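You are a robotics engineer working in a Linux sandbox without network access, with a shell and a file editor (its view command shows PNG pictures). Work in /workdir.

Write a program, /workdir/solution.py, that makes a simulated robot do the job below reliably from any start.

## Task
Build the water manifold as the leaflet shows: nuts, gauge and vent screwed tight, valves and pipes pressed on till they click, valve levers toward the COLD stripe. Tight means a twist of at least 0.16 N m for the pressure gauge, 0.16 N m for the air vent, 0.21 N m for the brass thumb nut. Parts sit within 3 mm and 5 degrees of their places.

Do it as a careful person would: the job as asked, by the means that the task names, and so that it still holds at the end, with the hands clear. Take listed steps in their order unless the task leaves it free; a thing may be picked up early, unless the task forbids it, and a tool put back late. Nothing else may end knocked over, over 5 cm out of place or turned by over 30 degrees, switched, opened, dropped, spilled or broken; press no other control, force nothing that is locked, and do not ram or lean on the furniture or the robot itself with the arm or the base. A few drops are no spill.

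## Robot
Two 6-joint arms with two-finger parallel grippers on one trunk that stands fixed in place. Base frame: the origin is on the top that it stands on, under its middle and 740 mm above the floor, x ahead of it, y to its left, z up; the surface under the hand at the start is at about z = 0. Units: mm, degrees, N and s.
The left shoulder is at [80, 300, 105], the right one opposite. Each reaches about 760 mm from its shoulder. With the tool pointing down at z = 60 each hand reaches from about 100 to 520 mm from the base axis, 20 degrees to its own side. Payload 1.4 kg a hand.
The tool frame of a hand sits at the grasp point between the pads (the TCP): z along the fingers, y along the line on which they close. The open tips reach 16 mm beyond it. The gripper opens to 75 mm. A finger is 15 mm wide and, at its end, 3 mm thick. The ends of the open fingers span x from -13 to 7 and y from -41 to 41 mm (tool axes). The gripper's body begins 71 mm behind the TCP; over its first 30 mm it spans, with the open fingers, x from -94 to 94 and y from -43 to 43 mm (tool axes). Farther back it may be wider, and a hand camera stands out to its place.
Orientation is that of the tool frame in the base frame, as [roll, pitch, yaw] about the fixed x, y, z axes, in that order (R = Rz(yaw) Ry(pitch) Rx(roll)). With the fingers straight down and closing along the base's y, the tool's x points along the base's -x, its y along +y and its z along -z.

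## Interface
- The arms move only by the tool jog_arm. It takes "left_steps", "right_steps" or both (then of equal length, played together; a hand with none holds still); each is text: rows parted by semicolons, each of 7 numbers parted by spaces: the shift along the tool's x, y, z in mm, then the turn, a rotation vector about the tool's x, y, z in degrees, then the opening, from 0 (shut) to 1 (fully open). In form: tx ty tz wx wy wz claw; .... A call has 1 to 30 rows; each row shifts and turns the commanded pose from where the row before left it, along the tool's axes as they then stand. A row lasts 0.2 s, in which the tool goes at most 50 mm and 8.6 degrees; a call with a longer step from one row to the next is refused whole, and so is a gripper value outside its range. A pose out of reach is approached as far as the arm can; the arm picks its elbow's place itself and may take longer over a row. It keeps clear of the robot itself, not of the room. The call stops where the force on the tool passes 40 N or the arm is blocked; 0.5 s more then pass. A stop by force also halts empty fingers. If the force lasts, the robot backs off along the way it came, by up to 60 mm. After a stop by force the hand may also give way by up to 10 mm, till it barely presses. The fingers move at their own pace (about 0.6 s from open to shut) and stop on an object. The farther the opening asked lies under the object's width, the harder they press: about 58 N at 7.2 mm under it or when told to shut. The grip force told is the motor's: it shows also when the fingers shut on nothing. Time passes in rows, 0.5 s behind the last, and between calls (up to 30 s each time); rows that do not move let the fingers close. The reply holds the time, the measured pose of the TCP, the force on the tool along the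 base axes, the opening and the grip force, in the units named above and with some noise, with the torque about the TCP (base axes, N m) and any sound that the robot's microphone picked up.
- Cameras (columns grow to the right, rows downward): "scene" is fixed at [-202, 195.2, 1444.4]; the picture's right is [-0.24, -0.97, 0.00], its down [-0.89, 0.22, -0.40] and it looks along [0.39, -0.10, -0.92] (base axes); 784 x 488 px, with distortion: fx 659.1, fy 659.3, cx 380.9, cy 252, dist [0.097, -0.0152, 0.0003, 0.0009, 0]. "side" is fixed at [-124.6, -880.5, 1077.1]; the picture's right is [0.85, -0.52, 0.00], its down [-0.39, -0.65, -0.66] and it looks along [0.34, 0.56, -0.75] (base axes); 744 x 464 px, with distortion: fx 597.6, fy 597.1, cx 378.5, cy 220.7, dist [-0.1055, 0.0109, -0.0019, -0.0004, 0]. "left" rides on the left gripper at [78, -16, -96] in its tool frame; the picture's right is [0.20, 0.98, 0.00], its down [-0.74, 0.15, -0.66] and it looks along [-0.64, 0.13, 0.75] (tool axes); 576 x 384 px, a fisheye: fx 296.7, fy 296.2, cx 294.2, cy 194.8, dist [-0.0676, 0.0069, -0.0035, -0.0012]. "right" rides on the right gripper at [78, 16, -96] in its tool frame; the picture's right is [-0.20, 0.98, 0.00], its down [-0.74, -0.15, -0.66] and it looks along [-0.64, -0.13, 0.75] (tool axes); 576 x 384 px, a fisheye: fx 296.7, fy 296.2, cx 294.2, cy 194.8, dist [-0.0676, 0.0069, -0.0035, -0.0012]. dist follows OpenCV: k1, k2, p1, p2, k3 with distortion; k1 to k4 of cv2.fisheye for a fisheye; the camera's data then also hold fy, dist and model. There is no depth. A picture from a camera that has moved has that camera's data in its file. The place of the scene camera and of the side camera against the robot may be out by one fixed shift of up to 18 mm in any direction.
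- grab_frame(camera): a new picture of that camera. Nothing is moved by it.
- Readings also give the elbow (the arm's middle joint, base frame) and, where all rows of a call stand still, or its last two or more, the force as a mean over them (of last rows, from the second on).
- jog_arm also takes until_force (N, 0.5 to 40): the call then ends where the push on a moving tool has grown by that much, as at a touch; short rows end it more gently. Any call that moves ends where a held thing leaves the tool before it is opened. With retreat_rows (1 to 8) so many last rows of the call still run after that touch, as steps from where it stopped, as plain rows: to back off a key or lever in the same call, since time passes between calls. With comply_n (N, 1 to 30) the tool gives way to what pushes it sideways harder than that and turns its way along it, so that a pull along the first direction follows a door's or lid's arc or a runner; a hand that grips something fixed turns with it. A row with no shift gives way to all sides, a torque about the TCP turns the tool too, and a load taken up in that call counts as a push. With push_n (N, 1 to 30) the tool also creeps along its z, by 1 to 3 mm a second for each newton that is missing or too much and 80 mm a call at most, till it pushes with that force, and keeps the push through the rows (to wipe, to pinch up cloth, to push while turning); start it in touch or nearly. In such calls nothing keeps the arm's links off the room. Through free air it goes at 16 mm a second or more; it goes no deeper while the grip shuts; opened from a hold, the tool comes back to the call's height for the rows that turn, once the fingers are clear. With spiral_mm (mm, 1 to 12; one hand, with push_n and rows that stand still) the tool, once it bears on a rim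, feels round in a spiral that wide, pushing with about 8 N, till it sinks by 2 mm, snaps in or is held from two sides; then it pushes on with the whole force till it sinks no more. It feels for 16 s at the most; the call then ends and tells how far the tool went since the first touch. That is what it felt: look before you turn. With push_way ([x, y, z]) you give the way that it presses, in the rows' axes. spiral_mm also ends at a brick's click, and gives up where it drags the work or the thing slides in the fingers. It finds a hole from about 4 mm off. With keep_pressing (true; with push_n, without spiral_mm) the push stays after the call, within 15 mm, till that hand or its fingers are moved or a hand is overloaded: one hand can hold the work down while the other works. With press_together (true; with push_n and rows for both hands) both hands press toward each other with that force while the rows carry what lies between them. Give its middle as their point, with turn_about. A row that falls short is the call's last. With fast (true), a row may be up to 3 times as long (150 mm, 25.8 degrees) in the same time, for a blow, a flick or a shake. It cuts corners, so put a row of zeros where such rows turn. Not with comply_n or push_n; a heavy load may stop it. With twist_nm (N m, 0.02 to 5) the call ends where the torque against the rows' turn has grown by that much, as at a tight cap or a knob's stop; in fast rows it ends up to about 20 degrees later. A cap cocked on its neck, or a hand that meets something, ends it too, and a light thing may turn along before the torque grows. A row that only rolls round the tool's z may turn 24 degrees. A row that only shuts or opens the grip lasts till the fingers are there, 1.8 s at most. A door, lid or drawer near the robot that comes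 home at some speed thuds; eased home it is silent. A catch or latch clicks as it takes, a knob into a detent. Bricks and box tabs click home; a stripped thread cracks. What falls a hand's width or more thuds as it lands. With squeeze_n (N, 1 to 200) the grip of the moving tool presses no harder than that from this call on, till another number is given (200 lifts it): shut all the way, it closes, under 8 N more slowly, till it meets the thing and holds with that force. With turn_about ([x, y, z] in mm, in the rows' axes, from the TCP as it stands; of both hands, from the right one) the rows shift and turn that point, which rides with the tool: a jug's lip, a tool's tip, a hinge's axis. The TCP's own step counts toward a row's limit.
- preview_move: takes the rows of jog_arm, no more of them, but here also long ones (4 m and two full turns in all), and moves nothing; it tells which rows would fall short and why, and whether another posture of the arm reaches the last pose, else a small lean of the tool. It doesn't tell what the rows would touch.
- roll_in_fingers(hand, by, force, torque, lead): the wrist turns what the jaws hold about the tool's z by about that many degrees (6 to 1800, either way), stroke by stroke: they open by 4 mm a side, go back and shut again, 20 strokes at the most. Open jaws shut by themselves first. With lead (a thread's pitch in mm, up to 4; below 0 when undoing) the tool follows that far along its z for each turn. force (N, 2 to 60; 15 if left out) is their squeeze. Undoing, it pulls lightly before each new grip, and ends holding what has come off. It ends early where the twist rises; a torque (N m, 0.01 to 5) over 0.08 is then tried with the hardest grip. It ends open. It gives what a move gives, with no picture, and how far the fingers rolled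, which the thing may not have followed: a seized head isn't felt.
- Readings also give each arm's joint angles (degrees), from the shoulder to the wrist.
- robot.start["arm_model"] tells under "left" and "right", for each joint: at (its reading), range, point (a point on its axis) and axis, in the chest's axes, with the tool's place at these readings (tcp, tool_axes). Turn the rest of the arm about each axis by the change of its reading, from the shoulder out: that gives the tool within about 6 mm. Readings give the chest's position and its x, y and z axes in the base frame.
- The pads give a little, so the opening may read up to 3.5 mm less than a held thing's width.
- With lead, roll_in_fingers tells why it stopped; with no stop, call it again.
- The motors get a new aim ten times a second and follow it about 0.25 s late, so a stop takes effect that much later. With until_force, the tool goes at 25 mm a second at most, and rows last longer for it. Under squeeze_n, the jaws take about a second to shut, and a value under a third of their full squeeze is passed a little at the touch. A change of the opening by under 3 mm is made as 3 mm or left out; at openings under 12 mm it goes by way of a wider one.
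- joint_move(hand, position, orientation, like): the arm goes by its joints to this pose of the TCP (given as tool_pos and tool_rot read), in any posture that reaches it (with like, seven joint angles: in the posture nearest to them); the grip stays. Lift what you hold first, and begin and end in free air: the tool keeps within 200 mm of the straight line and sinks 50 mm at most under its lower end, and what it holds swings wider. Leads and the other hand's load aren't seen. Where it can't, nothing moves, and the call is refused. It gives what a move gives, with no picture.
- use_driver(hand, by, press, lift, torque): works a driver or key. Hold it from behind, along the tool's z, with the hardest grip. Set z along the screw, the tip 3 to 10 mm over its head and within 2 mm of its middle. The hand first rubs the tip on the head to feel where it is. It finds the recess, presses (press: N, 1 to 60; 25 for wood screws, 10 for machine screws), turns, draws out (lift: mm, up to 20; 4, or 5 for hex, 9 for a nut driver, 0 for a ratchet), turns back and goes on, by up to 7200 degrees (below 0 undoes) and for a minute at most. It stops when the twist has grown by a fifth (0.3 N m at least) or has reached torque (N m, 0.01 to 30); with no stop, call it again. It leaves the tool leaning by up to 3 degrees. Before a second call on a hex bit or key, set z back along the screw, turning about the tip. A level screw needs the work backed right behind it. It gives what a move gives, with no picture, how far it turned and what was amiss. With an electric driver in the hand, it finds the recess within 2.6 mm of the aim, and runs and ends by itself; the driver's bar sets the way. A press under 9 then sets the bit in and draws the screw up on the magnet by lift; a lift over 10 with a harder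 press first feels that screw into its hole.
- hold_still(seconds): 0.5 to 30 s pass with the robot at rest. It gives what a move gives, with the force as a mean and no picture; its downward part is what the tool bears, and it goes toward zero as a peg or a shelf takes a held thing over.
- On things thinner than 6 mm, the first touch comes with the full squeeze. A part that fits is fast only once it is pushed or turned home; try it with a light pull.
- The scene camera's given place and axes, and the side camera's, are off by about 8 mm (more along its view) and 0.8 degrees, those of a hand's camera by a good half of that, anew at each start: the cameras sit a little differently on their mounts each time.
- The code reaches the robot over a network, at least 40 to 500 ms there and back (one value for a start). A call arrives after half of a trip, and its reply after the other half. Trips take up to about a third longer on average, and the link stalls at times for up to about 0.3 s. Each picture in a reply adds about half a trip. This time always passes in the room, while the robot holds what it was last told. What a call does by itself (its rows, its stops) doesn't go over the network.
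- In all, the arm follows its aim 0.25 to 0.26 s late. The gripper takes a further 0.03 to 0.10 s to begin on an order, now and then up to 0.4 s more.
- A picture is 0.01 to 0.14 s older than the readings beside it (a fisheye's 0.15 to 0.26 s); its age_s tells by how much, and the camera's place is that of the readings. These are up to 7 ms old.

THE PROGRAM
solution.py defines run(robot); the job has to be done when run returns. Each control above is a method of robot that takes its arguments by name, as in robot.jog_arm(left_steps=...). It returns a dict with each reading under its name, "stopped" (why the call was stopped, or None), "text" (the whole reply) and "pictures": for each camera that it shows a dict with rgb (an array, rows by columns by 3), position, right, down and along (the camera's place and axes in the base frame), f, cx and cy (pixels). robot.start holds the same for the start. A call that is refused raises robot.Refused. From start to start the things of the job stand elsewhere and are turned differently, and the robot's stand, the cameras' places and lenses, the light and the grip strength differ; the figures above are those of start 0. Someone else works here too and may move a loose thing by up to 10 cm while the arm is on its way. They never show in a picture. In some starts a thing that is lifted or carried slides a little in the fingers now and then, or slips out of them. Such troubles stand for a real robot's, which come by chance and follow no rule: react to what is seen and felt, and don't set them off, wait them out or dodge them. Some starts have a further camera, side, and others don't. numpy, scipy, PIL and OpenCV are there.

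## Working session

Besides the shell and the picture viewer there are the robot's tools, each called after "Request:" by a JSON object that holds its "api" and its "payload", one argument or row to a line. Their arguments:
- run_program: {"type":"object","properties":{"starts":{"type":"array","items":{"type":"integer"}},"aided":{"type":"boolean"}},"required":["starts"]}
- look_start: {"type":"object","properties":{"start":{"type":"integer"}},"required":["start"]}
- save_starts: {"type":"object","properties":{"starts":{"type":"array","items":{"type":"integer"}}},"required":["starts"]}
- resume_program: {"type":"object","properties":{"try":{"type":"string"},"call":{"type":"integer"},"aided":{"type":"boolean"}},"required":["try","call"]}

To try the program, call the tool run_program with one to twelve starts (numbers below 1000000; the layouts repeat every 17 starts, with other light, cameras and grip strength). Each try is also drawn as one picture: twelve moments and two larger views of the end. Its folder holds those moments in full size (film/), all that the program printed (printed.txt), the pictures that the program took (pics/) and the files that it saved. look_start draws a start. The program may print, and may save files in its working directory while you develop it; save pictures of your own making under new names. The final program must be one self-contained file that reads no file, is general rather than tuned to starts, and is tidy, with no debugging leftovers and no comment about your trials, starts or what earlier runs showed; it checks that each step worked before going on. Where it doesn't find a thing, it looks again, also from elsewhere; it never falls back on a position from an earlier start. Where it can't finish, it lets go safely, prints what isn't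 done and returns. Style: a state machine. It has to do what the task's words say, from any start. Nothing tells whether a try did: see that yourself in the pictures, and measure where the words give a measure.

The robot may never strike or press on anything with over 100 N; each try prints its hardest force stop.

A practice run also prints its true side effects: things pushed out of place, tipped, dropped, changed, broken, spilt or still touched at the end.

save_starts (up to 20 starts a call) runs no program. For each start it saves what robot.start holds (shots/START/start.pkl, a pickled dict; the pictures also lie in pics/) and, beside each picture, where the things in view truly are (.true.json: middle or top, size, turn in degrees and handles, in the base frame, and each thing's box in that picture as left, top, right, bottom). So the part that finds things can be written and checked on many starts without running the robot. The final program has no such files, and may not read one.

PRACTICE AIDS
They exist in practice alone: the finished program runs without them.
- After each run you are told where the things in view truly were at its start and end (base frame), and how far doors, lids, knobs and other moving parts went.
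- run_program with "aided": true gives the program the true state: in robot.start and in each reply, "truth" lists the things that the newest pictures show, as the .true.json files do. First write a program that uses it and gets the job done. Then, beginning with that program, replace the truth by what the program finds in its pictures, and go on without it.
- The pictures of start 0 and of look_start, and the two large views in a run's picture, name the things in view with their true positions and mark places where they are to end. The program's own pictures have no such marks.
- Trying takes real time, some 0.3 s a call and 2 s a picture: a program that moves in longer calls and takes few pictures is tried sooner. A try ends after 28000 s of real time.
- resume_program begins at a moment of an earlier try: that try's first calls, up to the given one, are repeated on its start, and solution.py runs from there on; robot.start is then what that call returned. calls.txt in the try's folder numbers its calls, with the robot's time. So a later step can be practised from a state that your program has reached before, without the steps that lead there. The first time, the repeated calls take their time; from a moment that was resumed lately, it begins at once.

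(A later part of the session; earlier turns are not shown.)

```bash
cd /workdir && ls -la . src old tools exp && wc -l src/*.py old/*.py exp/*.py tools/*.py && cat build.py
```

```text
.:
total 152
drwxr-xr-x 12 agent agent  4096 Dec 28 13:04 .
drwxr-xr-x 22 root  root   4096 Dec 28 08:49 ..
-rw-r--r--  1 agent agent   359 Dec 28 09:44 build.py
drwxr-xr-x  3 agent agent  4096 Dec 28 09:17 dev
drwxr-xr-x  2 agent agent  4096 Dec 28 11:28 exp
drwxr-xr-x  2 agent agent  4096 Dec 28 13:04 old
drwxr-xr-x  2 agent agent  4096 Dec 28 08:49 pics
drwxr-xr-x 46 agent agent  4096 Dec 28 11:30 runs
drwxr-xr-x 19 agent agent  4096 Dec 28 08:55 shots
-rw-r--r--  1 agent agent 94429 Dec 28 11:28 solution.py
drwxr-xr-x  2 agent agent  4096 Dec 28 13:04 src
drwxr-xr-x  3 agent agent  4096 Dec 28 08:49 start0
drwxr-xr-x  2 agent agent  4096 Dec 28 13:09 tools
drwxr-xr-x  2 agent agent  4096 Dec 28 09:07 v

exp:
total 44
drwxr-xr-x  2 agent agent 4096 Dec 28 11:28 .
drwxr-xr-x 12 agent agent 4096 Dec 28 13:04 ..
-rw-r--r--  1 agent agent 3451 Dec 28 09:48 base.py
-rw-r--r--  1 agent agent 1514 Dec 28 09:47 closeups.py
-rw-r--r--  1 agent agent 2702 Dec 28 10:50 e1.py
-rw-r--r--  1 agent agent 6636 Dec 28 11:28 e2.py
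-rw-r--r--  1 agent agent 1586 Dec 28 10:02 fric.py
-rw-r--r--  1 agent agent 8644 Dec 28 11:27 lab.py

old:
total 36
drwxr-xr-x  2 agent agent 4096 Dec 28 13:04 .
drwxr-xr-x 12 agent agent 4096 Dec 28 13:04 ..
-rw-r--r--  1 agent agent 6664 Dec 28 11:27 09_planning.py
-rw-r--r--  1 agent agent 6915 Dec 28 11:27 10_skills.py
-rw-r--r--  1 agent agent 8644 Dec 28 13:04 lab.py

src:
total 104
drwxr-xr-x  2 agent agent  4096 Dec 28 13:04 .
drwxr-xr-x 12 agent agent  4096 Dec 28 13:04 ..
-rw-r--r--  1 agent agent  3364 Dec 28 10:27 01_geometry.py
-rw-r--r--  1 agent agent  5103 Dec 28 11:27 02_arm.py
-rw-r--r--  1 agent agent 16488 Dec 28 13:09 03_vision.py
-rw-r--r--  1 agent agent 12829 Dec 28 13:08 04_parts.py
-rw-r--r--  1 agent agent  7433 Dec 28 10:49 05_terrain.py
-rw-r--r--  1 agent agent 12416 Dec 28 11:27 06_hand.py
-rw-r--r--  1 agent agent  8052 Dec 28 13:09 07_recognition.py
-rw-r--r--  1 agent agent 13519 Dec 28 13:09 08_bench.py

tools:
total 1076
drwxr-xr-x  2 agent agent   4096 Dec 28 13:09 .
drwxr-xr-x 12 agent agent   4096 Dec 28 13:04 ..
-rw-r--r--  1 agent agent  79204 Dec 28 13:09 S.py
-rw-r--r--  1 agent agent   3274 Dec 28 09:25 ard.py
-rw-r--r--  1 agent agent   2731 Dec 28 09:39 ard2.py
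-rw-r--r--  1 agent agent   2071 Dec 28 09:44 calfit.py
-rw-r--r--  1 agent agent    588 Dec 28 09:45 calfit2.py
-rw-r--r--  1 agent agent   2101 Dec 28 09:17 common.py
-rw-r--r--  1 agent agent    425 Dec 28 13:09 ed.py
-rw-r--r--  1 agent agent   2000 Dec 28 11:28 fake.py
-rw-r--r--  1 agent agent   5287 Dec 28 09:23 finger.pkl
-rw-r--r--  1 agent agent   2214 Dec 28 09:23 finger.py
-rw-r--r--  1 agent agent   3772 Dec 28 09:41 parts.py
-rw-r--r--  1 agent agent   3462 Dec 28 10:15 parts2.py
-rw-r--r--  1 agent agent   2772 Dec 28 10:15 parts3.py
-rw-r--r--  1 agent agent   1290 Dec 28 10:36 plan.py
-rw-r--r--  1 agent agent   2339 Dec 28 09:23 plate.py
-rw-r--r--  1 agent agent  35856 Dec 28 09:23 plate0.pkl
-rw-r--r--  1 agent agent 328850 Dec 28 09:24 plate1.pkl
-rw-r--r--  1 agent agent   1185 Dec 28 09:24 plate2.py
-rw-r--r--  1 agent agent 485845 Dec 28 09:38 plate3.pkl
-rw-r--r--  1 agent agent   1321 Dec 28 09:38 plate3.py
-rw-r--r--  1 agent agent   1204 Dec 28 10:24 reach.py
-rw-r--r--  1 agent agent   2362 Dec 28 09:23 shape.py
-rw-r--r--  1 agent agent    890 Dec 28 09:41 stiff.py
-rw-r--r--  1 agent agent    591 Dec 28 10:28 t1.py
-rw-r--r--  1 agent agent    924 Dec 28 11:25 t10.py
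-rw-r--r--  1 agent agent   1743 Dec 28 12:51 t11.py
-rw-r--r--  1 agent agent    730 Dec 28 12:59 t12.py
-rw-r--r--  1 agent agent   1106 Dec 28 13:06 t13.py
-rw-r--r--  1 agent agent   1266 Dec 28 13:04 t14.py
-rw-r--r--  1 agent agent   1639 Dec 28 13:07 t15.py
-rw-r--r--  1 agent agent    987 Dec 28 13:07 t16.py
-rw-r--r--  1 agent agent    483 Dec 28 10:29 t2.py
-rw-r--r--  1 agent agent   1638 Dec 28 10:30 t3.py
-rw-r--r--  1 agent agent    541 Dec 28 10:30 t4.py
-rw-r--r--  1 agent agent   1266 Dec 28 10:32 t5.py
-rw-r--r--  1 agent agent    537 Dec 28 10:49 t6.py
-rw-r--r--  1 agent agent   1014 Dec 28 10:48 t7.py
-rw-r--r--  1 agent agent    319 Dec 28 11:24 t8.py
-rw-r--r--  1 agent agent    588 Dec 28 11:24 t9.py
-rw-r--r--  1 agent agent   2380 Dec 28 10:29 tr.py
-rw-r--r--  1 agent agent   1091 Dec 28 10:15 tri.py
   117 src/01_geometry.py
   117 src/02_arm.py
   344 src/03_vision.py
   225 src/04_parts.py
   170 src/05_terrain.py
   262 src/06_hand.py
   145 src/07_recognition.py
   280 src/08_bench.py
   127 old/09_planning.py
   147 old/10_skills.py
   116 old/lab.py
    66 exp/base.py
    29 exp/closeups.py
    46 exp/e1.py
    93 exp/e2.py
    24 exp/fric.py
   116 exp/lab.py
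  1660 tools/S.py
    63 tools/ard.py
    43 tools/ard2.py
    34 tools/calfit.py
     9 tools/calfit2.py
    32 tools/common.py
     6 tools/ed.py
    25 tools/fake.py
    38 tools/finger.py
    52 tools/parts.py
    43 tools/parts2.py
    29 tools/parts3.py
    18 tools/plan.py
    38 tools/plate.py
    18 tools/plate2.py
    20 tools/plate3.py
    23 tools/reach.py
    35 tools/shape.py
    14 tools/stiff.py
     8 tools/t1.py
    18 tools/t10.py
    18 tools/t11.py
    15 tools/t12.py
    19 tools/t13.py
    19 tools/t14.py
    25 tools/t15.py
    13 tools/t16.py
    12 tools/t2.py
    34 tools/t3.py
    10 tools/t4.py
    23 tools/t5.py
    10 tools/t6.py
    14 tools/t7.py
     5 tools/t8.py
    11 tools/t9.py
    34 tools/tr.py
    13 tools/tri.py
  4925 total
import glob,sys
def build(extra=(),out='/workdir/solution.py'):
    s=''.join(open(f).read() for f in sorted(glob.glob('/workdir/src/[0-9]*.py'))+list(extra))
    open(out,'w').write(s)
if __name__=='__main__':
    build(out='/workdir/tools/S.py')
    if len(sys.argv)>1: build([] if sys.argv[1]=='final' else ['/workdir/exp/'+a+'.py' for a in sys.argv[1:]])
```

```bash
cd /workdir && cat src/01_geometry.py src/02_arm.py
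```

```text
"""Builds the water manifold of the leaflet with two arms and their hand cameras.

Lengths are in mm and angles in degrees. A pose is a 4 x 4 matrix. World poses refer to the
table top; "read" poses are those that the robot reports and takes, which are a little off.
"""
import functools
import itertools
from dataclasses import dataclass, field

import cv2
import numpy as np
from scipy.spatial import ConvexHull
from scipy.spatial.transform import Rotation

cv2.setNumThreads(1)


# ---------------------------------------------------------------------------------- geometry

UP = np.array([0.0, 0.0, 1.0])


def norm(v):
    return np.linalg.norm(v, axis=-1)


def unit(v):
    v = np.asarray(v, float)
    return v / (norm(v)[..., None] + 1e-12)


def wrap(angle):
    return (angle + 180.0) % 360.0 - 180.0


def shift(x=0.0, y=0.0, z=0.0):
    T = np.zeros(np.broadcast(x, y, z).shape + (4, 4)) + np.eye(4)
    T[..., 0, 3], T[..., 1, 3], T[..., 2, 3] = x, y, z
    return T


def turn(axis, angle):
    """The pose turned about the x, y or z axis; an array of angles gives an array of poses."""
    i, j = {"x": (1, 2), "y": (2, 0), "z": (0, 1)}[axis]
    a = np.radians(angle)
    T = np.zeros(np.shape(a) + (4, 4)) + np.eye(4)
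    T[..., i, i] = T[..., j, j] = np.cos(a)
    T[..., j, i] = np.sin(a)
    T[..., i, j] = -T[..., j, i]
    return T


def twist(x):
    """The pose of a shift x[:3] and a rotation vector x[3:]."""
    T = shift(*x[:3])
    T[:3, :3] = cv2.Rodrigues(np.radians(np.asarray(x[3:], float)))[0]
    return T


def untwist(T):
    return np.r_[T[:3, 3], Rotation.from_matrix(T[:3, :3]).as_rotvec(degrees=True)]


def inv(T):
    out = np.zeros_like(T) + np.eye(4)
    out[..., :3, :3] = np.swapaxes(T[..., :3, :3], -1, -2)
    out[..., :3, 3:] = -out[..., :3, :3] @ T[..., :3, 3:]
    return out


def apply(T, points):
    """Points carried by a pose, or an array of points carried by each of many poses."""
    moved = np.asarray(points, float) @ np.swapaxes(T[..., :3, :3], -1, -2)
    return moved + (T[:3, 3] if T.ndim == 2 else T[..., None, :3, 3])


def gap(A, B):
    """Distance and angle between two poses."""
    d = untwist(inv(A) @ B)
    return norm(d[:3]), norm(d[3:])


def angle_between(a, b):
    return np.degrees(np.arccos(np.clip((unit(a) * unit(b)).sum(-1), -1.0, 1.0)))


def heading(v):
    return np.degrees(np.arctan2(v[..., 1], v[..., 0]))


def turned_about(point, rotvec):
    """The world motion that turns things about a point."""
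    return shift(*point) @ twist(np.r_[0, 0, 0, rotvec]) @ shift(*-np.asarray(point))


def swing(a, b):
    """The shortest rotation vector that takes direction a to direction b."""
    return unit(np.cross(a, b)) * angle_between(a, b)


def grid(*axes):
    return np.array(list(itertools.product(*axes)), float)


def ring(radius, z, count, centre=(0.0, 0.0), phase=0.0):
    a = np.radians(phase + np.arange(count) * 360.0 / count)
    return np.c_[centre[0] + radius * np.cos(a), centre[1] + radius * np.sin(a), np.full(count, z)]


def thinned(points, spacing):
    """Some of the points, no two closer than the spacing, the outermost first."""
    points = points[np.argsort(-norm(points - points.mean(0)))]
    kept = []
    while len(points):
        kept.append(points[0])
        points = points[norm(points - points[0]) > spacing]
    return np.array(kept)


# -------------------------------------------------------------------------------- kinematics

SIDE = {"left": 1, "right": -1}
LIMITS = np.array([[-148, 173], [-88, 118], [2, 175], [-88, 88], [2, 178], [-118, 118]], float)
UPPER_ARM, FOREARM, FOREARM_BEND = 264.0, np.hypot(245, 60), np.degrees(np.arctan2(60, 245))
WRIST_LINK = 73.9
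TOOL = np.array([44.0, 0.0, 166.3])
HOME = np.array([0.0, 25.0, 75.0, 81.0, 90.0, 0.0])
LINK_MASSES = ((1, 1.3, (0, 0, 130)), (2, 1.0, (-50, 0, 130)), (3, 0.45, (0, 0, 50)),
               (4, 0.4, (0, 0, 20)), (5, 0.75, (5, 0, 75)))


def shoulder(side):
    return np.array([60.0, 300.0 * side, 105.0])


def link_frames(side, q):
    """The poses of the six links and of the tool."""
    q = np.moveaxis(np.asarray(q, float), -1, 0)
    steps = (shift(*shoulder(side)) @ turn("z", -side * q[0]),
             shift(20) @ turn("y", q[1]),
             shift(z=UPPER_ARM) @ turn("y", q[2]),
             shift(-60, 0, 245) @ turn("y", q[3]),
             shift(z=WRIST_LINK) @ turn("x", -side * (q[4] - 90)),
             turn("z", -side * q[5]),
             shift(*TOOL))
    return list(itertools.accumulate(steps, np.matmul))


def forward(side, q):
    return link_frames(side, q)[-1]


def inverse(side, T):
    """The joint angles for tool poses; NaN where they are out of reach."""
    wrist = T[..., :3, 3] - T[..., :3, :3] @ TOOL - shoulder(side)
    azimuth = heading(wrist)
    R = turn("z", -azimuth) @ T
    lean = -np.degrees(np.arcsin(np.clip(R[..., 1, 2], -1, 1)))
    pitch = np.arctan2(R[..., 0, 2], R[..., 2, 2]) % (2 * np.pi)
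    roll = heading((turn("x", -lean) @ turn("y", -np.degrees(pitch)) @ R)[..., 0])
    r = norm(wrist[..., :2]) - 20 - WRIST_LINK * np.sin(pitch)
    h = wrist[..., 2] - WRIST_LINK * np.cos(pitch)
    cosine = (r * r + h * h - UPPER_ARM ** 2 - FOREARM ** 2) / (2 * UPPER_ARM * FOREARM)
    bend = np.arccos(np.where(np.abs(cosine) <= 1, cosine, np.nan))
    q2 = np.degrees(np.arctan2(r, h)
                    - np.arctan2(FOREARM * np.sin(bend), UPPER_ARM + FOREARM * np.cos(bend)))
    q3 = np.degrees(bend) + FOREARM_BEND
    return np.stack([-side * azimuth, q2, q3, np.degrees(pitch) - q2 - q3,
                     90 - side * lean, -side * roll], -1)


def margin(q):
    """How far the joints are from their nearest limit."""
    return np.nan_to_num(np.minimum(q - LIMITS[:, 0], LIMITS[:, 1] - q).min(-1), nan=-99.0)


def joint_axes(side, frames):
    signs = (-side, 1, 1, 1, -side, -side)
    return np.array([s * F[:3, k] for F, k, s in zip(frames, (2, 1, 1, 1, 0, 2), signs)])


def jacobian(side, q, point):
    """For each joint, how a point of the tool moves (m) and turns when that joint turns by 1 rad."""
    frames = link_frames(side, q)
    axes, pivots = joint_axes(side, frames), np.array([F[:3, 3] for F in frames[:6]])
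    return np.c_[np.cross(axes, (apply(frames[6], point) - pivots) / 1000), axes]


def gravity_torque(side, q):
    frames = link_frames(side, q)
    axes, pivots = joint_axes(side, frames), np.array([F[:3, 3] for F in frames[:6]])
    torque = np.zeros(6)
    for link, mass, centre in LINK_MASSES:
        arm = (apply(frames[link], centre) - pivots)[:link + 1] / 1000
        torque[:link + 1] += 9.81 * mass * (arm[:, 1] * -axes[:link + 1, 0]
                                            + arm[:, 0] * axes[:link + 1, 1])
    return torque


class Arm:
    """An arm as it truly is: its joints' zeros, its stand and its tool's length are a little off."""

    USUAL = np.array([-0.15, 0.25, -0.2, 0, -0.2, 0.15, 0, 0.8, 1.8, 0, -0.65, -1.4])
    SPREAD = np.array([0.35, 0.6, 0.45, 2.3, 0.8, 1.8, 1.5, 1.2, 1.5, 0.4, 0.55, 0.7])
    FLEX = np.array([0, 0.02, 0.13, 0, 0, 0])
    PLAY = np.array([0.13, 0, 0, 0.14, 0.14, 0.14])

    def __init__(self, side, errors=USUAL):
        self.side, self.tip = side, shift(z=errors[11])
        self.zeros = errors[:6] + self.sag(HOME, 0.0)
        tilt = turned_about(shoulder(side), np.r_[errors[9:11], 0])
        astray = tilt @ forward(side, HOME + self.zeros) @ self.tip - forward(side, HOME)
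        self.stand = shift(*(errors[6:9] * [1, side, 1] - astray[:3, 3])) @ tilt
        self.offsets = errors[:6]

    def sag(self, q, slack):
        """How far the links lie from their motors; slack is the first joint's, from -1 to 1."""
        torque = gravity_torque(self.side, q)
        return self.FLEX * torque + self.PLAY * np.r_[slack, np.tanh(torque[1:] / 0.1)]

    def frames(self, q):
        """World poses of the links and the tool for many joint readings, good for planning."""
        return [self.stand @ F for F in link_frames(self.side, q + self.zeros)]

    def solve(self, T):
        """Joint readings for many world poses of the tool, good for planning."""
        return inverse(self.side, inv(self.stand) @ T @ inv(self.tip)) - self.zeros

    def tool(self, q, slack=0.0):
        return self.stand @ forward(self.side, q + self.offsets + self.sag(q, slack)) @ self.tip

    def exact(self, T, slack=0.0):
        q = self.solve(T)
        return q + self.zeros - self.offsets - self.sag(q, slack)
```

```bash
cd /workdir && cat src/04_parts.py src/05_terrain.py
```

```text
# ------------------------------------------------------------------------------------- parts

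ALONG_X, ALONG_Y = turn("y", 90), turn("x", -90)
SADDLE_X, BAR_Y, SADDLE_FLOOR, STUD_TOP = 128.0, 37.5, 16.0, 67.0
STUB_XS, NIPPLE_X = (-84.0, -28.0, 28.0), 84.0
FINGER_SECTIONS = ((16, 5.0, 5.8, -4.0, 0.0, 2.8), (12.5, 8.5, 5.6, -9.6, 0.2, 3.8),
                   (-8.4, 10.3, 5.4, -27.7, 0.8, 7.5), (-21.2, 6.0, 5.6, -39.7, 1.8, 12.3),
                   (-48, 6.1, 5.5, -63.9, 3.5, 23.8), (-62, 8.0, 7.5, -70.0, 3.5, 45.0))


def finger_corners(opening, s):
    """The four corners of each section of one finger, in the tool's frame."""
    return np.array([[(front, s * (opening / 2 + inner), z), (edge, s * (opening / 2 + outer), z),
                      (back, s * (opening / 2 + inner + 2), z), (back, s * (opening / 2 + inner), z)]
                     for z, front, edge, back, inner, outer in FINGER_SECTIONS])


@functools.cache
def gripper_solids(opening):
    solids = [box((-94, 2), (-48, 48), (-100, -60), BLACK, traced=False)]
    for s in (-1, 1):
        solids += [Solid(np.vstack(pair), BLACK, traced=k < 4)
                   for k, pair in enumerate(itertools.pairwise(finger_corners(opening, s)))]
    return solids


ARM_SOLIDS = [[box(*spans, BLACK, traced=False)] for spans in (
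    ((-45, 65), (-45, 45), (-100, 45)), ((-45, 45), (-48, 48), (-45, 305)), ((-100, 40), (-45, 45), (-40, 285)),
    ((-45, 45), (-50, 50), (-40, 110)), ((-100, 5), (-50, 50), (-190, -50)), ((0, 100), (-40, 40), (-125, -85)))]
STAND = [drum(125, (0, 40), BLACK, shift(-5), 12, traced=False),
         *(box((5, 105), (s * 195, s * 405), (0, 8), BLACK, traced=False) for s in (-1, 1)),
         *(drum(110, (0, 150), BLACK, shift(60, s * 300), 12, traced=False) for s in (-1, 1))]


def arm_bodies(side, q):
    """Rough boxes round the links of an arm, to know what it hides in a picture."""
    frames = link_frames(side, q)
    return list(zip([*ARM_SOLIDS, gripper_solids(75)], frames[:4] + 3 * frames[6:]))


def grips(point, spins, tilts, width, depth=6.0, cost=0.0, frame=np.eye(4)):
    """Grips round a point of a part, from above its z axis or tilted about the closing line.

    The point lies between the pads by the given depth beyond the TCP; with no depth, the lowest
    corner of the fingertips is level with it.
    """
    spin, tilt = grid(spins, tilts).T
    poses = shift(*point) @ frame @ turn("z", spin) @ turn("y", 180 - tilt) @ shift(1.0, 0.0, -(depth or 12))
    if depth is None:
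        poses[:, 2, 3] += point[2] - apply(poses, finger_corners(width, 1).reshape(-1, 3))[..., 2].min(1)
    return [(T, width, cost) for T in poses]


class Kind:
    """A sort of part: its shape, the ways it can lie and be gripped, and the turns that don't matter.

    A rest is its pose when it lies at the table's origin, and a lean one in which it is propped up.
    Marks are the places of its colours by which it is first noticed. A stop is a pose in which it
    may be let go on the table, with the rest that it then comes to.
    """

    def __init__(self, name, solids, rests, marks, holds=(), spins=1, flip=None, yaw_step=15, leans=(),
                 stops=None, weight=0.9):
        self.name, self.solids, self.marks, self.weight = name, solids, marks, weight
        self.rests, self.plain_rests = [*rests, *leans], len(rests)
        self.stops = stops or [(rest, rest) for rest in rests[:2]]
        self.round, self.yaw_step = spins > 2, yaw_step
        corners = np.vstack([solid.points for solid in solids])
        self.middle = (corners.min(0) + corners.max(0)) / 2
        self.top, self.radius = corners[:, 2].max(), norm(corners - self.middle).max()
        self.symmetries = turn("z", np.arange(spins) * 360 / spins)
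        if flip is not None:
            over = turned_about(self.middle * UP, 180 * np.array(flip))
            self.symmetries = np.concatenate([self.symmetries, self.symmetries @ over])
        self.grips, self.widths, self.grip_costs = (np.array([hold[k] for hold in holds]) for k in range(3))
        self.skin = Skin(solids, np.clip(self.radius / 11, 2.2, 5.0))
        self.hull = thinned(np.vstack([corners, self.skin.points]), 9.0)

    def resting(self, T):
        """The plain rest on the table that is nearest to a pose, and whether it is close to it."""
        if self.round and abs(T[2, 2]) < 0.97:
            T = T @ turn("z", heading(T[2, :2]) + 180)
        poses, rests = T @ self.symmetries, np.array(self.rests[:self.plain_rests])
        leans = angle_between(poses[:, None, 2, :3], rests[:, 2, :3]) + 1e-6 * np.arange(len(poses))[:, None]
        i, j = np.unravel_index(leans.argmin(), leans.shape)
        middle = apply(poses[i], self.middle)
        level = turned_about(middle, swing(poses[i, :3, :3] @ rests[j, 2, :3], UP)) @ poses[i]
        drop = middle[2] - apply(rests[j], self.middle)[2]
        if leans[i, j] < 7 and abs(drop) < 3.5:
            return shift(z=-drop) @ level, True
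        return poses[i], False


def lying(height, middle, roll=0.0):
    """The rest of a part whose z axis lies level, along the table's x."""
    return shift(z=height) @ turn("x", roll) @ ALONG_X @ shift(z=-middle)


def on_table(solids, T):
    """The pose raised or lowered until the solids just touch the table."""
    return shift(z=-min(apply(T, solid.points)[:, 2].min() for solid in solids)) @ T


def plate_kind():
    """The plate's x runs toward the inlets and its y toward the HOT stripe."""
    solids = [box((-169.5, 169.5), (-77.8, 77.8), (5, 6), GREY),
              box((-95, 95), (59.1, 75), (6, 6.3), RED),
              box((-95, 95), (-75, -59.1), (6, 6.3), BLUE)]
    for x in (-SADDLE_X, SADDLE_X):
        def prism(section):
            return Solid([(x + dx, y, z) for dx in (-10.9, 10.9) for y, z in section], BLACK)

        block = (23.6, SADDLE_FLOOR), (23.6, 36), (19.6, 40)
        post = (51.4, SADDLE_FLOOR), (51.4, 36), (55.5, 40), (61.8, 40), (61.8, SADDLE_FLOOR)
        solids += [box((x - 10.9, x + 10.9), (-61.8, 61.8), (6, SADDLE_FLOOR), BLACK),
                   prism([(s * y, z) for s in (-1, 1) for y, z in block]),
                   drum(8, (40, STUD_TOP), GREY, shift(x))]
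        for s in (-1, 1):
            solids.append(prism([(s * y, z) for y, z in post]))
            solids += [box((x + k * 12, x + k * 15.8), (s * 56.3, s * 61.8), (30, 49.7), BLACK)
                       for k in (-1, 1)]
    return Kind("plate", solids, [np.eye(4)], [(RED, (x, 67, 6)) for x in (-50, -25, 0, 25, 50)], yaw_step=4)


def bar_kind(colour):
    axis = shift(z=15.2) @ ALONG_X
    solids = [box((-145.3, 145.3), (-12.4, 12.4), (2.6, 27.3), WOOD, traced=False),
              box((-145.3, 145.3), (-12.4, 12.4), (27.3, 27.8), GREY),
              drum(24.3, (-153.9, -145.3), BRASS, axis, 6), drum(24.3, (145.3, 151.2), BRASS, axis, 6),
              drum(18.2, (151.2, 172.3), COPPER, axis), drum(11.6, (34.6, 43), BRASS, shift(NIPPLE_X))]
    solids += [box((s * 104.1, s * 115.8), (-14.9, 14.9), (0, 30.3), colour) for s in (-1, 1)]
    solids += [drum(22.6, (27.8, 34.6), BRASS, shift(x), 6, 30) for x in (*STUB_XS, NIPPLE_X)]
    for x in STUB_XS:
        solids += [drum(15.7, (34.6, 52.6), COPPER, shift(x)), drum((15.7, 13), (52.6, 54), COPPER, shift(x)),
                   drum(8.4, (54, 54.2), BLACK, shift(x))]
    holds = [hold for x, cost in ((4, 0), (-22, 3), (30, 3), (-50, 10), (56, 10))
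             for hold in grips((x, 0, 14), (0, 180), range(-30, 31, 10), 25, cost=cost)]
    holds += [hold for s in (-1, 1) for hold in grips((0, 3 * s, 15.2), (0, 180), (-20, 0, 20), 25, 12, 6,
                                                     turn("x", -90 * s))]
    rests = [on_table(solids, turn("x", roll)) for roll in (0, -90, 90)]
    stops = [(on_table(solids, turn("x", roll)), rests[0]) for roll in (0, -32, 32)]
    return Kind(f"{NAMES[colour]} bar", solids, rests, [(colour, (x, 0, 25)) for x in (-110, 110)],
                holds, yaw_step=3, stops=stops, weight=5.3)


def clamp_kind():
    solids = [box((-10.95, 10.95), (-60.8, 60.8), (0, 11.7), BLACK)]
    places = ((0, 0), (-14, 4), (14, 4), (-30, 16), (30, 16))
    holds = [hold for y, cost in places for hold in grips((0, y, 2.5), (90,), range(-40, 41, 10), 22, None, cost)]
    holds += [hold for y, cost in places
              for hold in grips((-1, y, 5.85), (90, 270), (-30, -15, 0, 15, 30), 12, 16, cost, turn("y", -90))]
    rests = [np.eye(4), shift(z=11) @ ALONG_X @ shift(z=-6)]
    leans = [on_table(solids, turn("x", lean)) for lean in (-30, -14, 14, 30)]
    stops = [(rests[0], rests[0]), (on_table(solids, turn("y", 47)), shift(-4))]
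    return Kind("clamp", solids, rests, [(BLACK, (0, 0, 6))], holds, 2, (0, 1, 0), 6, leans, stops)


def nut_kind():
    solids = [drum(27.2, (0.1, 13.9), BRASS), drum(7.5, (-0.1, 14.1), BLACK, traced=False)]
    holds = grips((0, 0, 3.5), (0,), (-40, -30, -20, -10, -5, 0, 5, 10, 20, 30, 40), 28, None)
    holds += grips((0, 0, 7), (0,), (-60, -55, 55, 60), 28, 10, 4)
    return Kind("nut", solids, [np.eye(4), lying(14, 7)], [(BRASS, (0, 0, 7))], holds, 24, (0, 1, 0),
                stops=[(np.eye(4), np.eye(4))])


def gauge_kind():
    solids = [drum(21.5, (0, 14.6), BRASS), drum(39.2, (14.6, 34.6), BLACK), drum(36.3, (34.6, 34.8), GREY)]
    holds = grips((0, 0, 26), (0,), range(-60, 61, 5), 40, 8)
    holds += grips((0, 0, 24), (0,), [s * tilt for s in (-1, 1) for tilt in (75, 90, 120, 130, 140, 150)], 40, 8, 2)
    rests = [np.eye(4), lying(20, 24), shift(z=35) @ turn("y", 180)]
    return Kind("gauge", solids, rests, [(GREY, (0, 0, 35)), (BRASS, (0, 0, 7)), (BLACK, (0, 0, 24))], holds, 24,
                leans=[on_table(solids, turn("y", 58))])


def vent_kind():
    solids = [drum(20.8, (0, 15.2), BRASS), drum(29.4, (15.2, 43.6), BRASS),
              drum((29.4, 26.8), (43.6, 44.8), BRASS), drum(10.2, (44.8, 54.4), RED)]
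    holds = grips((0, 0, 36), (0,), range(-60, 61, 5), 30, 7)
    holds += grips((0, 0, 30), (0,), [s * tilt for s in (-1, 1) for tilt in (75, 90, 105, 120, 135)], 30)
    leans = [shift(z=19) @ turn("y", lean) @ shift(z=-28) for lean in (70, 105)]
    return Kind("vent", solids, [np.eye(4), lying(15, 28)], [(BRASS, (0, 0, 26))], holds, 24, leans=leans)


def valve_kind(colour):
    """A valve is the same at both ends; its lever lies toward its -y, where the camera is to see it."""
    solids = [drum(24.4, (0.7, 55.3), BRASS), drum(25.2, (2.4, 7.2), colour), drum(25.2, (48.8, 53.6), colour),
              drum(15, (0.6, 55.4), BLACK, traced=False), drum(9.7, (-19, -12), BRASS, shift(z=28) @ ALONG_Y, 12),
              Solid([(s * x, y, 28 + k * z) for s in (-1, 1) for k in (-1, 1) for y in (-24.2, -18.9)
                     for x, z in ((6, 13), (3.3, 15.7))], colour)]
    holds = [hold for spin, cost in ((90, 0), (70, 1), (110, 1))
             for hold in grips((0, 0, 44), (spin,), range(-30, 31, 10), 25, 4, cost)]
    holds += grips((0, -6.2, 36), (0, 180), range(-30, 31, 10), 37.5, cost=2)
    tilts = [s * tilt for s in (-1, 1) for tilt in (*range(30, 61, 5), 75, 90)]
    for roll in (-15, 15):
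        holds += grips((0, 0, 36), (0, 180), tilts, 38.5, cost=2, frame=turn("z", roll) @ shift(y=-6.6))
        holds += grips((0, 0, 28), (90, 270), range(-45, 46, 15), 56, 12, 4, turn("z", roll) @ turn("y", -6 * roll))
    rests = [np.eye(4), lying(12.5, 28, 15)]
    return Kind(f"{NAMES[colour]} valve", solids, rests, [(BRASS, (0, 0, 28))], holds, 1, (0, 1, 0))


@functools.cache
def rack_kind(holes):
    """The rack with pipes in these holes."""
    pipes = [drum(15.7, (38, 87), colour, shift(x, y)) for colour, x, y in holes]
    return Kind("rack", RACK_WOOD + pipes, [np.eye(4)], [(colour, (x, y, 65)) for colour, x, y in holes[:3]],
                yaw_step=5)


def pipe_kind(colour):
    holds = [hold for z in (48, 62) for hold in grips((0, 0, z), (0,), range(-60, 61, 10), 16, 4)]
    holds += grips((0, 0, 48), (0,), (-90, -75, -60, -50, 50, 60, 75, 90), 16, 9, 2)
    return Kind(f"{NAMES[colour]} pipe", [drum(15.7, (0.1, 79.9), colour)], [np.eye(4), lying(8, 40)],
                [(colour, (0, 0, 40))], holds, 24, (0, 1, 0), 10, weight=0.1)


NAMES = {RED: "red", BLUE: "blue"}
RACK_HOLES = tuple((colour, x, y) for colour, y in ((RED, 24), (BLUE, -24)) for x in (-55, 0, 55))
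RACK_WOOD = [box((-82, 155), (-48, 76), (0, 8), WOOD, traced=False),
             box((-81, 81), (-45, 45), (8, 38), WOOD, traced=False),
             *(drum(12, (8, 22), WOOD, shift(125, y), 8, traced=False) for y in (-16, 44))]
PLATE, CLAMP, NUT, GAUGE, VENT = plate_kind(), clamp_kind(), nut_kind(), gauge_kind(), vent_kind()
BARS, VALVES, PIPES = ({colour: make(colour) for colour in NAMES} for make in (bar_kind, valve_kind, pipe_kind))
SMALL_KINDS = [CLAMP, NUT, GAUGE, VENT, *VALVES.values()]


# ------------------------------------------------------------------- obstacles and free paths

CELL = 2.5
CORNER = np.array([-250.0, -1100.0])
MAP_SHAPE = (440, 840)
TALL = 2000.0
TIGHT, NEAR, WIDE, ROOMY = range(4)
MARGINS = (2.5, 7.5, 15.0, 45.0)
HEADROOM = (1.5, 1.5, 10.0, 35.0)
PARKED = np.array([0.0, -35.0, 95.0, -15.0, 90.0, 0.0])
BODY_POINTS = np.vstack([
    grid((-96, -74), (-42, -21, 0, 21, 42), (-51,)), grid((-50, -27, -4), (-42, -21, 0, 21, 42), (-62,)),
    grid((-96, -4), (-42, 0, 42), (-80, -102)), ring(32, -125, 8, (-44, 0)), ring(32, -160, 8, (-44, 0)),
    grid((15, 35, 55), (-12, 12), (-94,)), grid((72, 95), (-30, -10, 10, 30), (-88, -122))])


def cells(xy):
    """Row and column of places in the maps."""
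    index = ((xy - CORNER) / CELL + 0.5).astype(np.int32)
    return (np.clip(index[..., 0], 0, MAP_SHAPE[0] - 1), np.clip(index[..., 1], 0, MAP_SHAPE[1] - 1))


def map_places():
    return np.moveaxis(np.indices(MAP_SHAPE), 0, -1) * CELL + CORNER


def grown(heights, by):
    square, cross = np.ones((3, 3), np.uint8), cv2.getStructuringElement(cv2.MORPH_CROSS, (3, 3))
    for k in range(round(by / CELL)):
        heights = cv2.dilate(heights, square if k % 2 else cross)
    return heights


def height_map(bodies):
    pieces = [apply(T, piece) for solids, T in bodies for solid in solids for piece in solid.pieces]
    heights = np.zeros(MAP_SHAPE, np.float32)
    for P in sorted(pieces, key=lambda P: P[:, 2].max()):
        corners = ((P[:, 1::-1] - CORNER[::-1]) / CELL).round().astype(np.int32)
        cv2.fillConvexPoly(heights, cv2.convexHull(corners), max(float(P[:, 2].max()), 0.0))
    return heights


@functools.cache
def finger_points(opening):
    """Points all over both fingers, close enough together that no part fits between them."""
    points = []
    for s in (-1, 1):
        corners = finger_corners(opening, s)
        for a, b, count in zip(corners, corners[1:], (1, 2, 1, 2, 2)):
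            for section in np.linspace(a, b, count, endpoint=False):
                front, edge, back, _ = section
                steps = int(norm(edge - back) / 13) + 2
                points += [front, *np.linspace(edge, back, steps)]
        points += list(np.linspace(*corners[-1, 1:3], 5))
    return np.array(points)


class Terrain:
    """How high everything stands that one arm has to keep clear of."""

    def __init__(self, heights, arm):
        self.arm, self.maps = arm, []
        heights = heights.copy()
        self.add_column(heights, shoulder(-arm.side), 65)
        self.add_column(heights, (-15, 0), 55)
        self.links = grown(heights, MARGINS[ROOMY])
        self.add_column(heights, shoulder(arm.side), 55, 380.0)
        for before, now in itertools.pairwise((0,) + MARGINS[:ROOMY]):
            heights = grown(heights, now - before)
            self.maps.append(heights)
        self.maps.append(self.links)

    @staticmethod
    def add_column(heights, place, radius, top=TALL):
        row, column = cells(np.asarray(place, float)[:2])
        cv2.circle(heights, (int(column), int(row)), round(radius / CELL), top, -1)

    def clear(self, points, level):
        floor = self.maps[level][cells(points[..., :2])] + HEADROOM[level]
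        return (points[..., 2] >= floor).all(-1)

    def admits(self, q, opening, level, load=None):
        """Which of many postures leave room for the arm, its fingers and the points it carries."""
        ok = margin(q) > 1.0
        frames = self.arm.frames(q[ok])
        elbow, wrist, roll, tool = frames[2], frames[3], frames[5], frames[6] @ self.arm.tip
        links = np.concatenate([apply(elbow, [(0, 0, 0), (-60, 0, 80), (-60, 0, 160)]),
                                apply(wrist, [(0, 0, 0)]), apply(roll, [(0, 0, 0)])], -2)
        free = self.clear(links, ROOMY) & self.clear(apply(tool, BODY_POINTS), max(level, NEAR))
        points = finger_points(opening) if load is None else np.vstack([finger_points(opening), load])
        free[free] = self.clear(apply(tool[free], points), level)
        ok[ok] = free
        return ok


def raised(q, by, drawn_in=0.0):
    """The posture with the shoulder leaned back, which lifts the hand."""
    lifted = q + np.array([0, -by - drawn_in, drawn_in, 0, 0, 0])
    return np.clip(lifted, LIMITS[:, 0] + 3, LIMITS[:, 1] - 3) if by or drawn_in else q


JOINT_SWEEP = np.array([8.0, 8.0, 7.0, 4.5, 3.5, 3.0])


def travel_cost(a, b):
    return norm((a - b) * JOINT_SWEEP)


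def close_set(waypoints):
    return np.vstack([np.linspace(a, b, int(travel_cost(a, b) / 6) + 3)
                      for a, b in itertools.pairwise(waypoints)])


def ways_up(side, q):
    """Postures above a given one: straight up where the arm can, else leaning out or drawn back."""
    tool = forward(side, q)
    across = np.cross(UP, unit((tool[:3, 3] - shoulder(side)) * [1, 1, 0]))
    found = [q]
    for height in (25, 50, 85, 130, 190):
        options = inverse(side, np.array([shift(z=height) @ turned_about(tool[:3, 3], -lean * across) @ tool
                                          for lean in (0, 5, 10, 18, 30)]))
        found += list(options[margin(options) > 2][:1])
    return found + [raised(q, *lift) for lift in ((8, 0), (18, 0), (32, 0), (48, 0), (12, 20), (25, 35))]


def find_path(terrain, start, goal, opening, load=None, may_escape=True):
    """Joint waypoints from start to goal, or None. Margins narrow only close to both ends."""
    for zones in (((70, 1e9, WIDE), (35, 70, NEAR), (12, 35, TIGHT)),
                  ((170, 1e9, WIDE), (80, 170, NEAR), (25, 80, TIGHT))):
        path = search_path(terrain, start, goal, opening, load, zones)
        if path is not None:
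            return path
    above = ways_up(terrain.arm.side, start)[2]
    if may_escape and not terrain.admits(start[None], opening, WIDE, load)[0]:
        path = find_path(terrain, above, goal, opening, load, False)
    return path and [start, *path]


def search_path(terrain, start, goal, opening, load, zones):
    known = {}

    def free(a, b):
        key = (a.tobytes(), b.tobytes())
        if key not in known:
            q = np.linspace(a, b, int(travel_cost(a, b) / 12) + 2)
            away = np.minimum(travel_cost(q, start), travel_cost(q, goal))
            known[key] = all(terrain.admits(q[(away > low) & (away <= high)], opening, level, load).all()
                             for low, high, level in zones)
        return known[key]

    def cost(path):
        return sum(travel_cost(a, b) for a, b in itertools.pairwise(path))

    exits = [q for q in ways_up(terrain.arm.side, start) if free(start, q)]
    entries = [q for q in ways_up(terrain.arm.side, goal) if free(q, goal)]
    for path in sorted(([start, a, b, goal] for a in exits for b in entries), key=cost):
        if free(path[1], path[2]):
            return path
    chance = np.random.default_rng(len(known))
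    stops = np.clip(raised((start + goal) / 2, 25) + chance.normal(0, 1, (400, 6)) * [30, 25, 30, 30, 30, 60],
                    LIMITS[:, 0] + 3, LIMITS[:, 1] - 3)
    stops = stops[terrain.admits(stops, opening, WIDE, load)]
    for stop in sorted(stops, key=lambda q: cost([start, q, goal]))[:60]:
        before = next((a for a in exits if free(a, stop)), None)
        after = None if before is None else next((b for b in entries if free(stop, b)), None)
        if after is not None:
            return [start, before, stop, after, goal]
    return None
```

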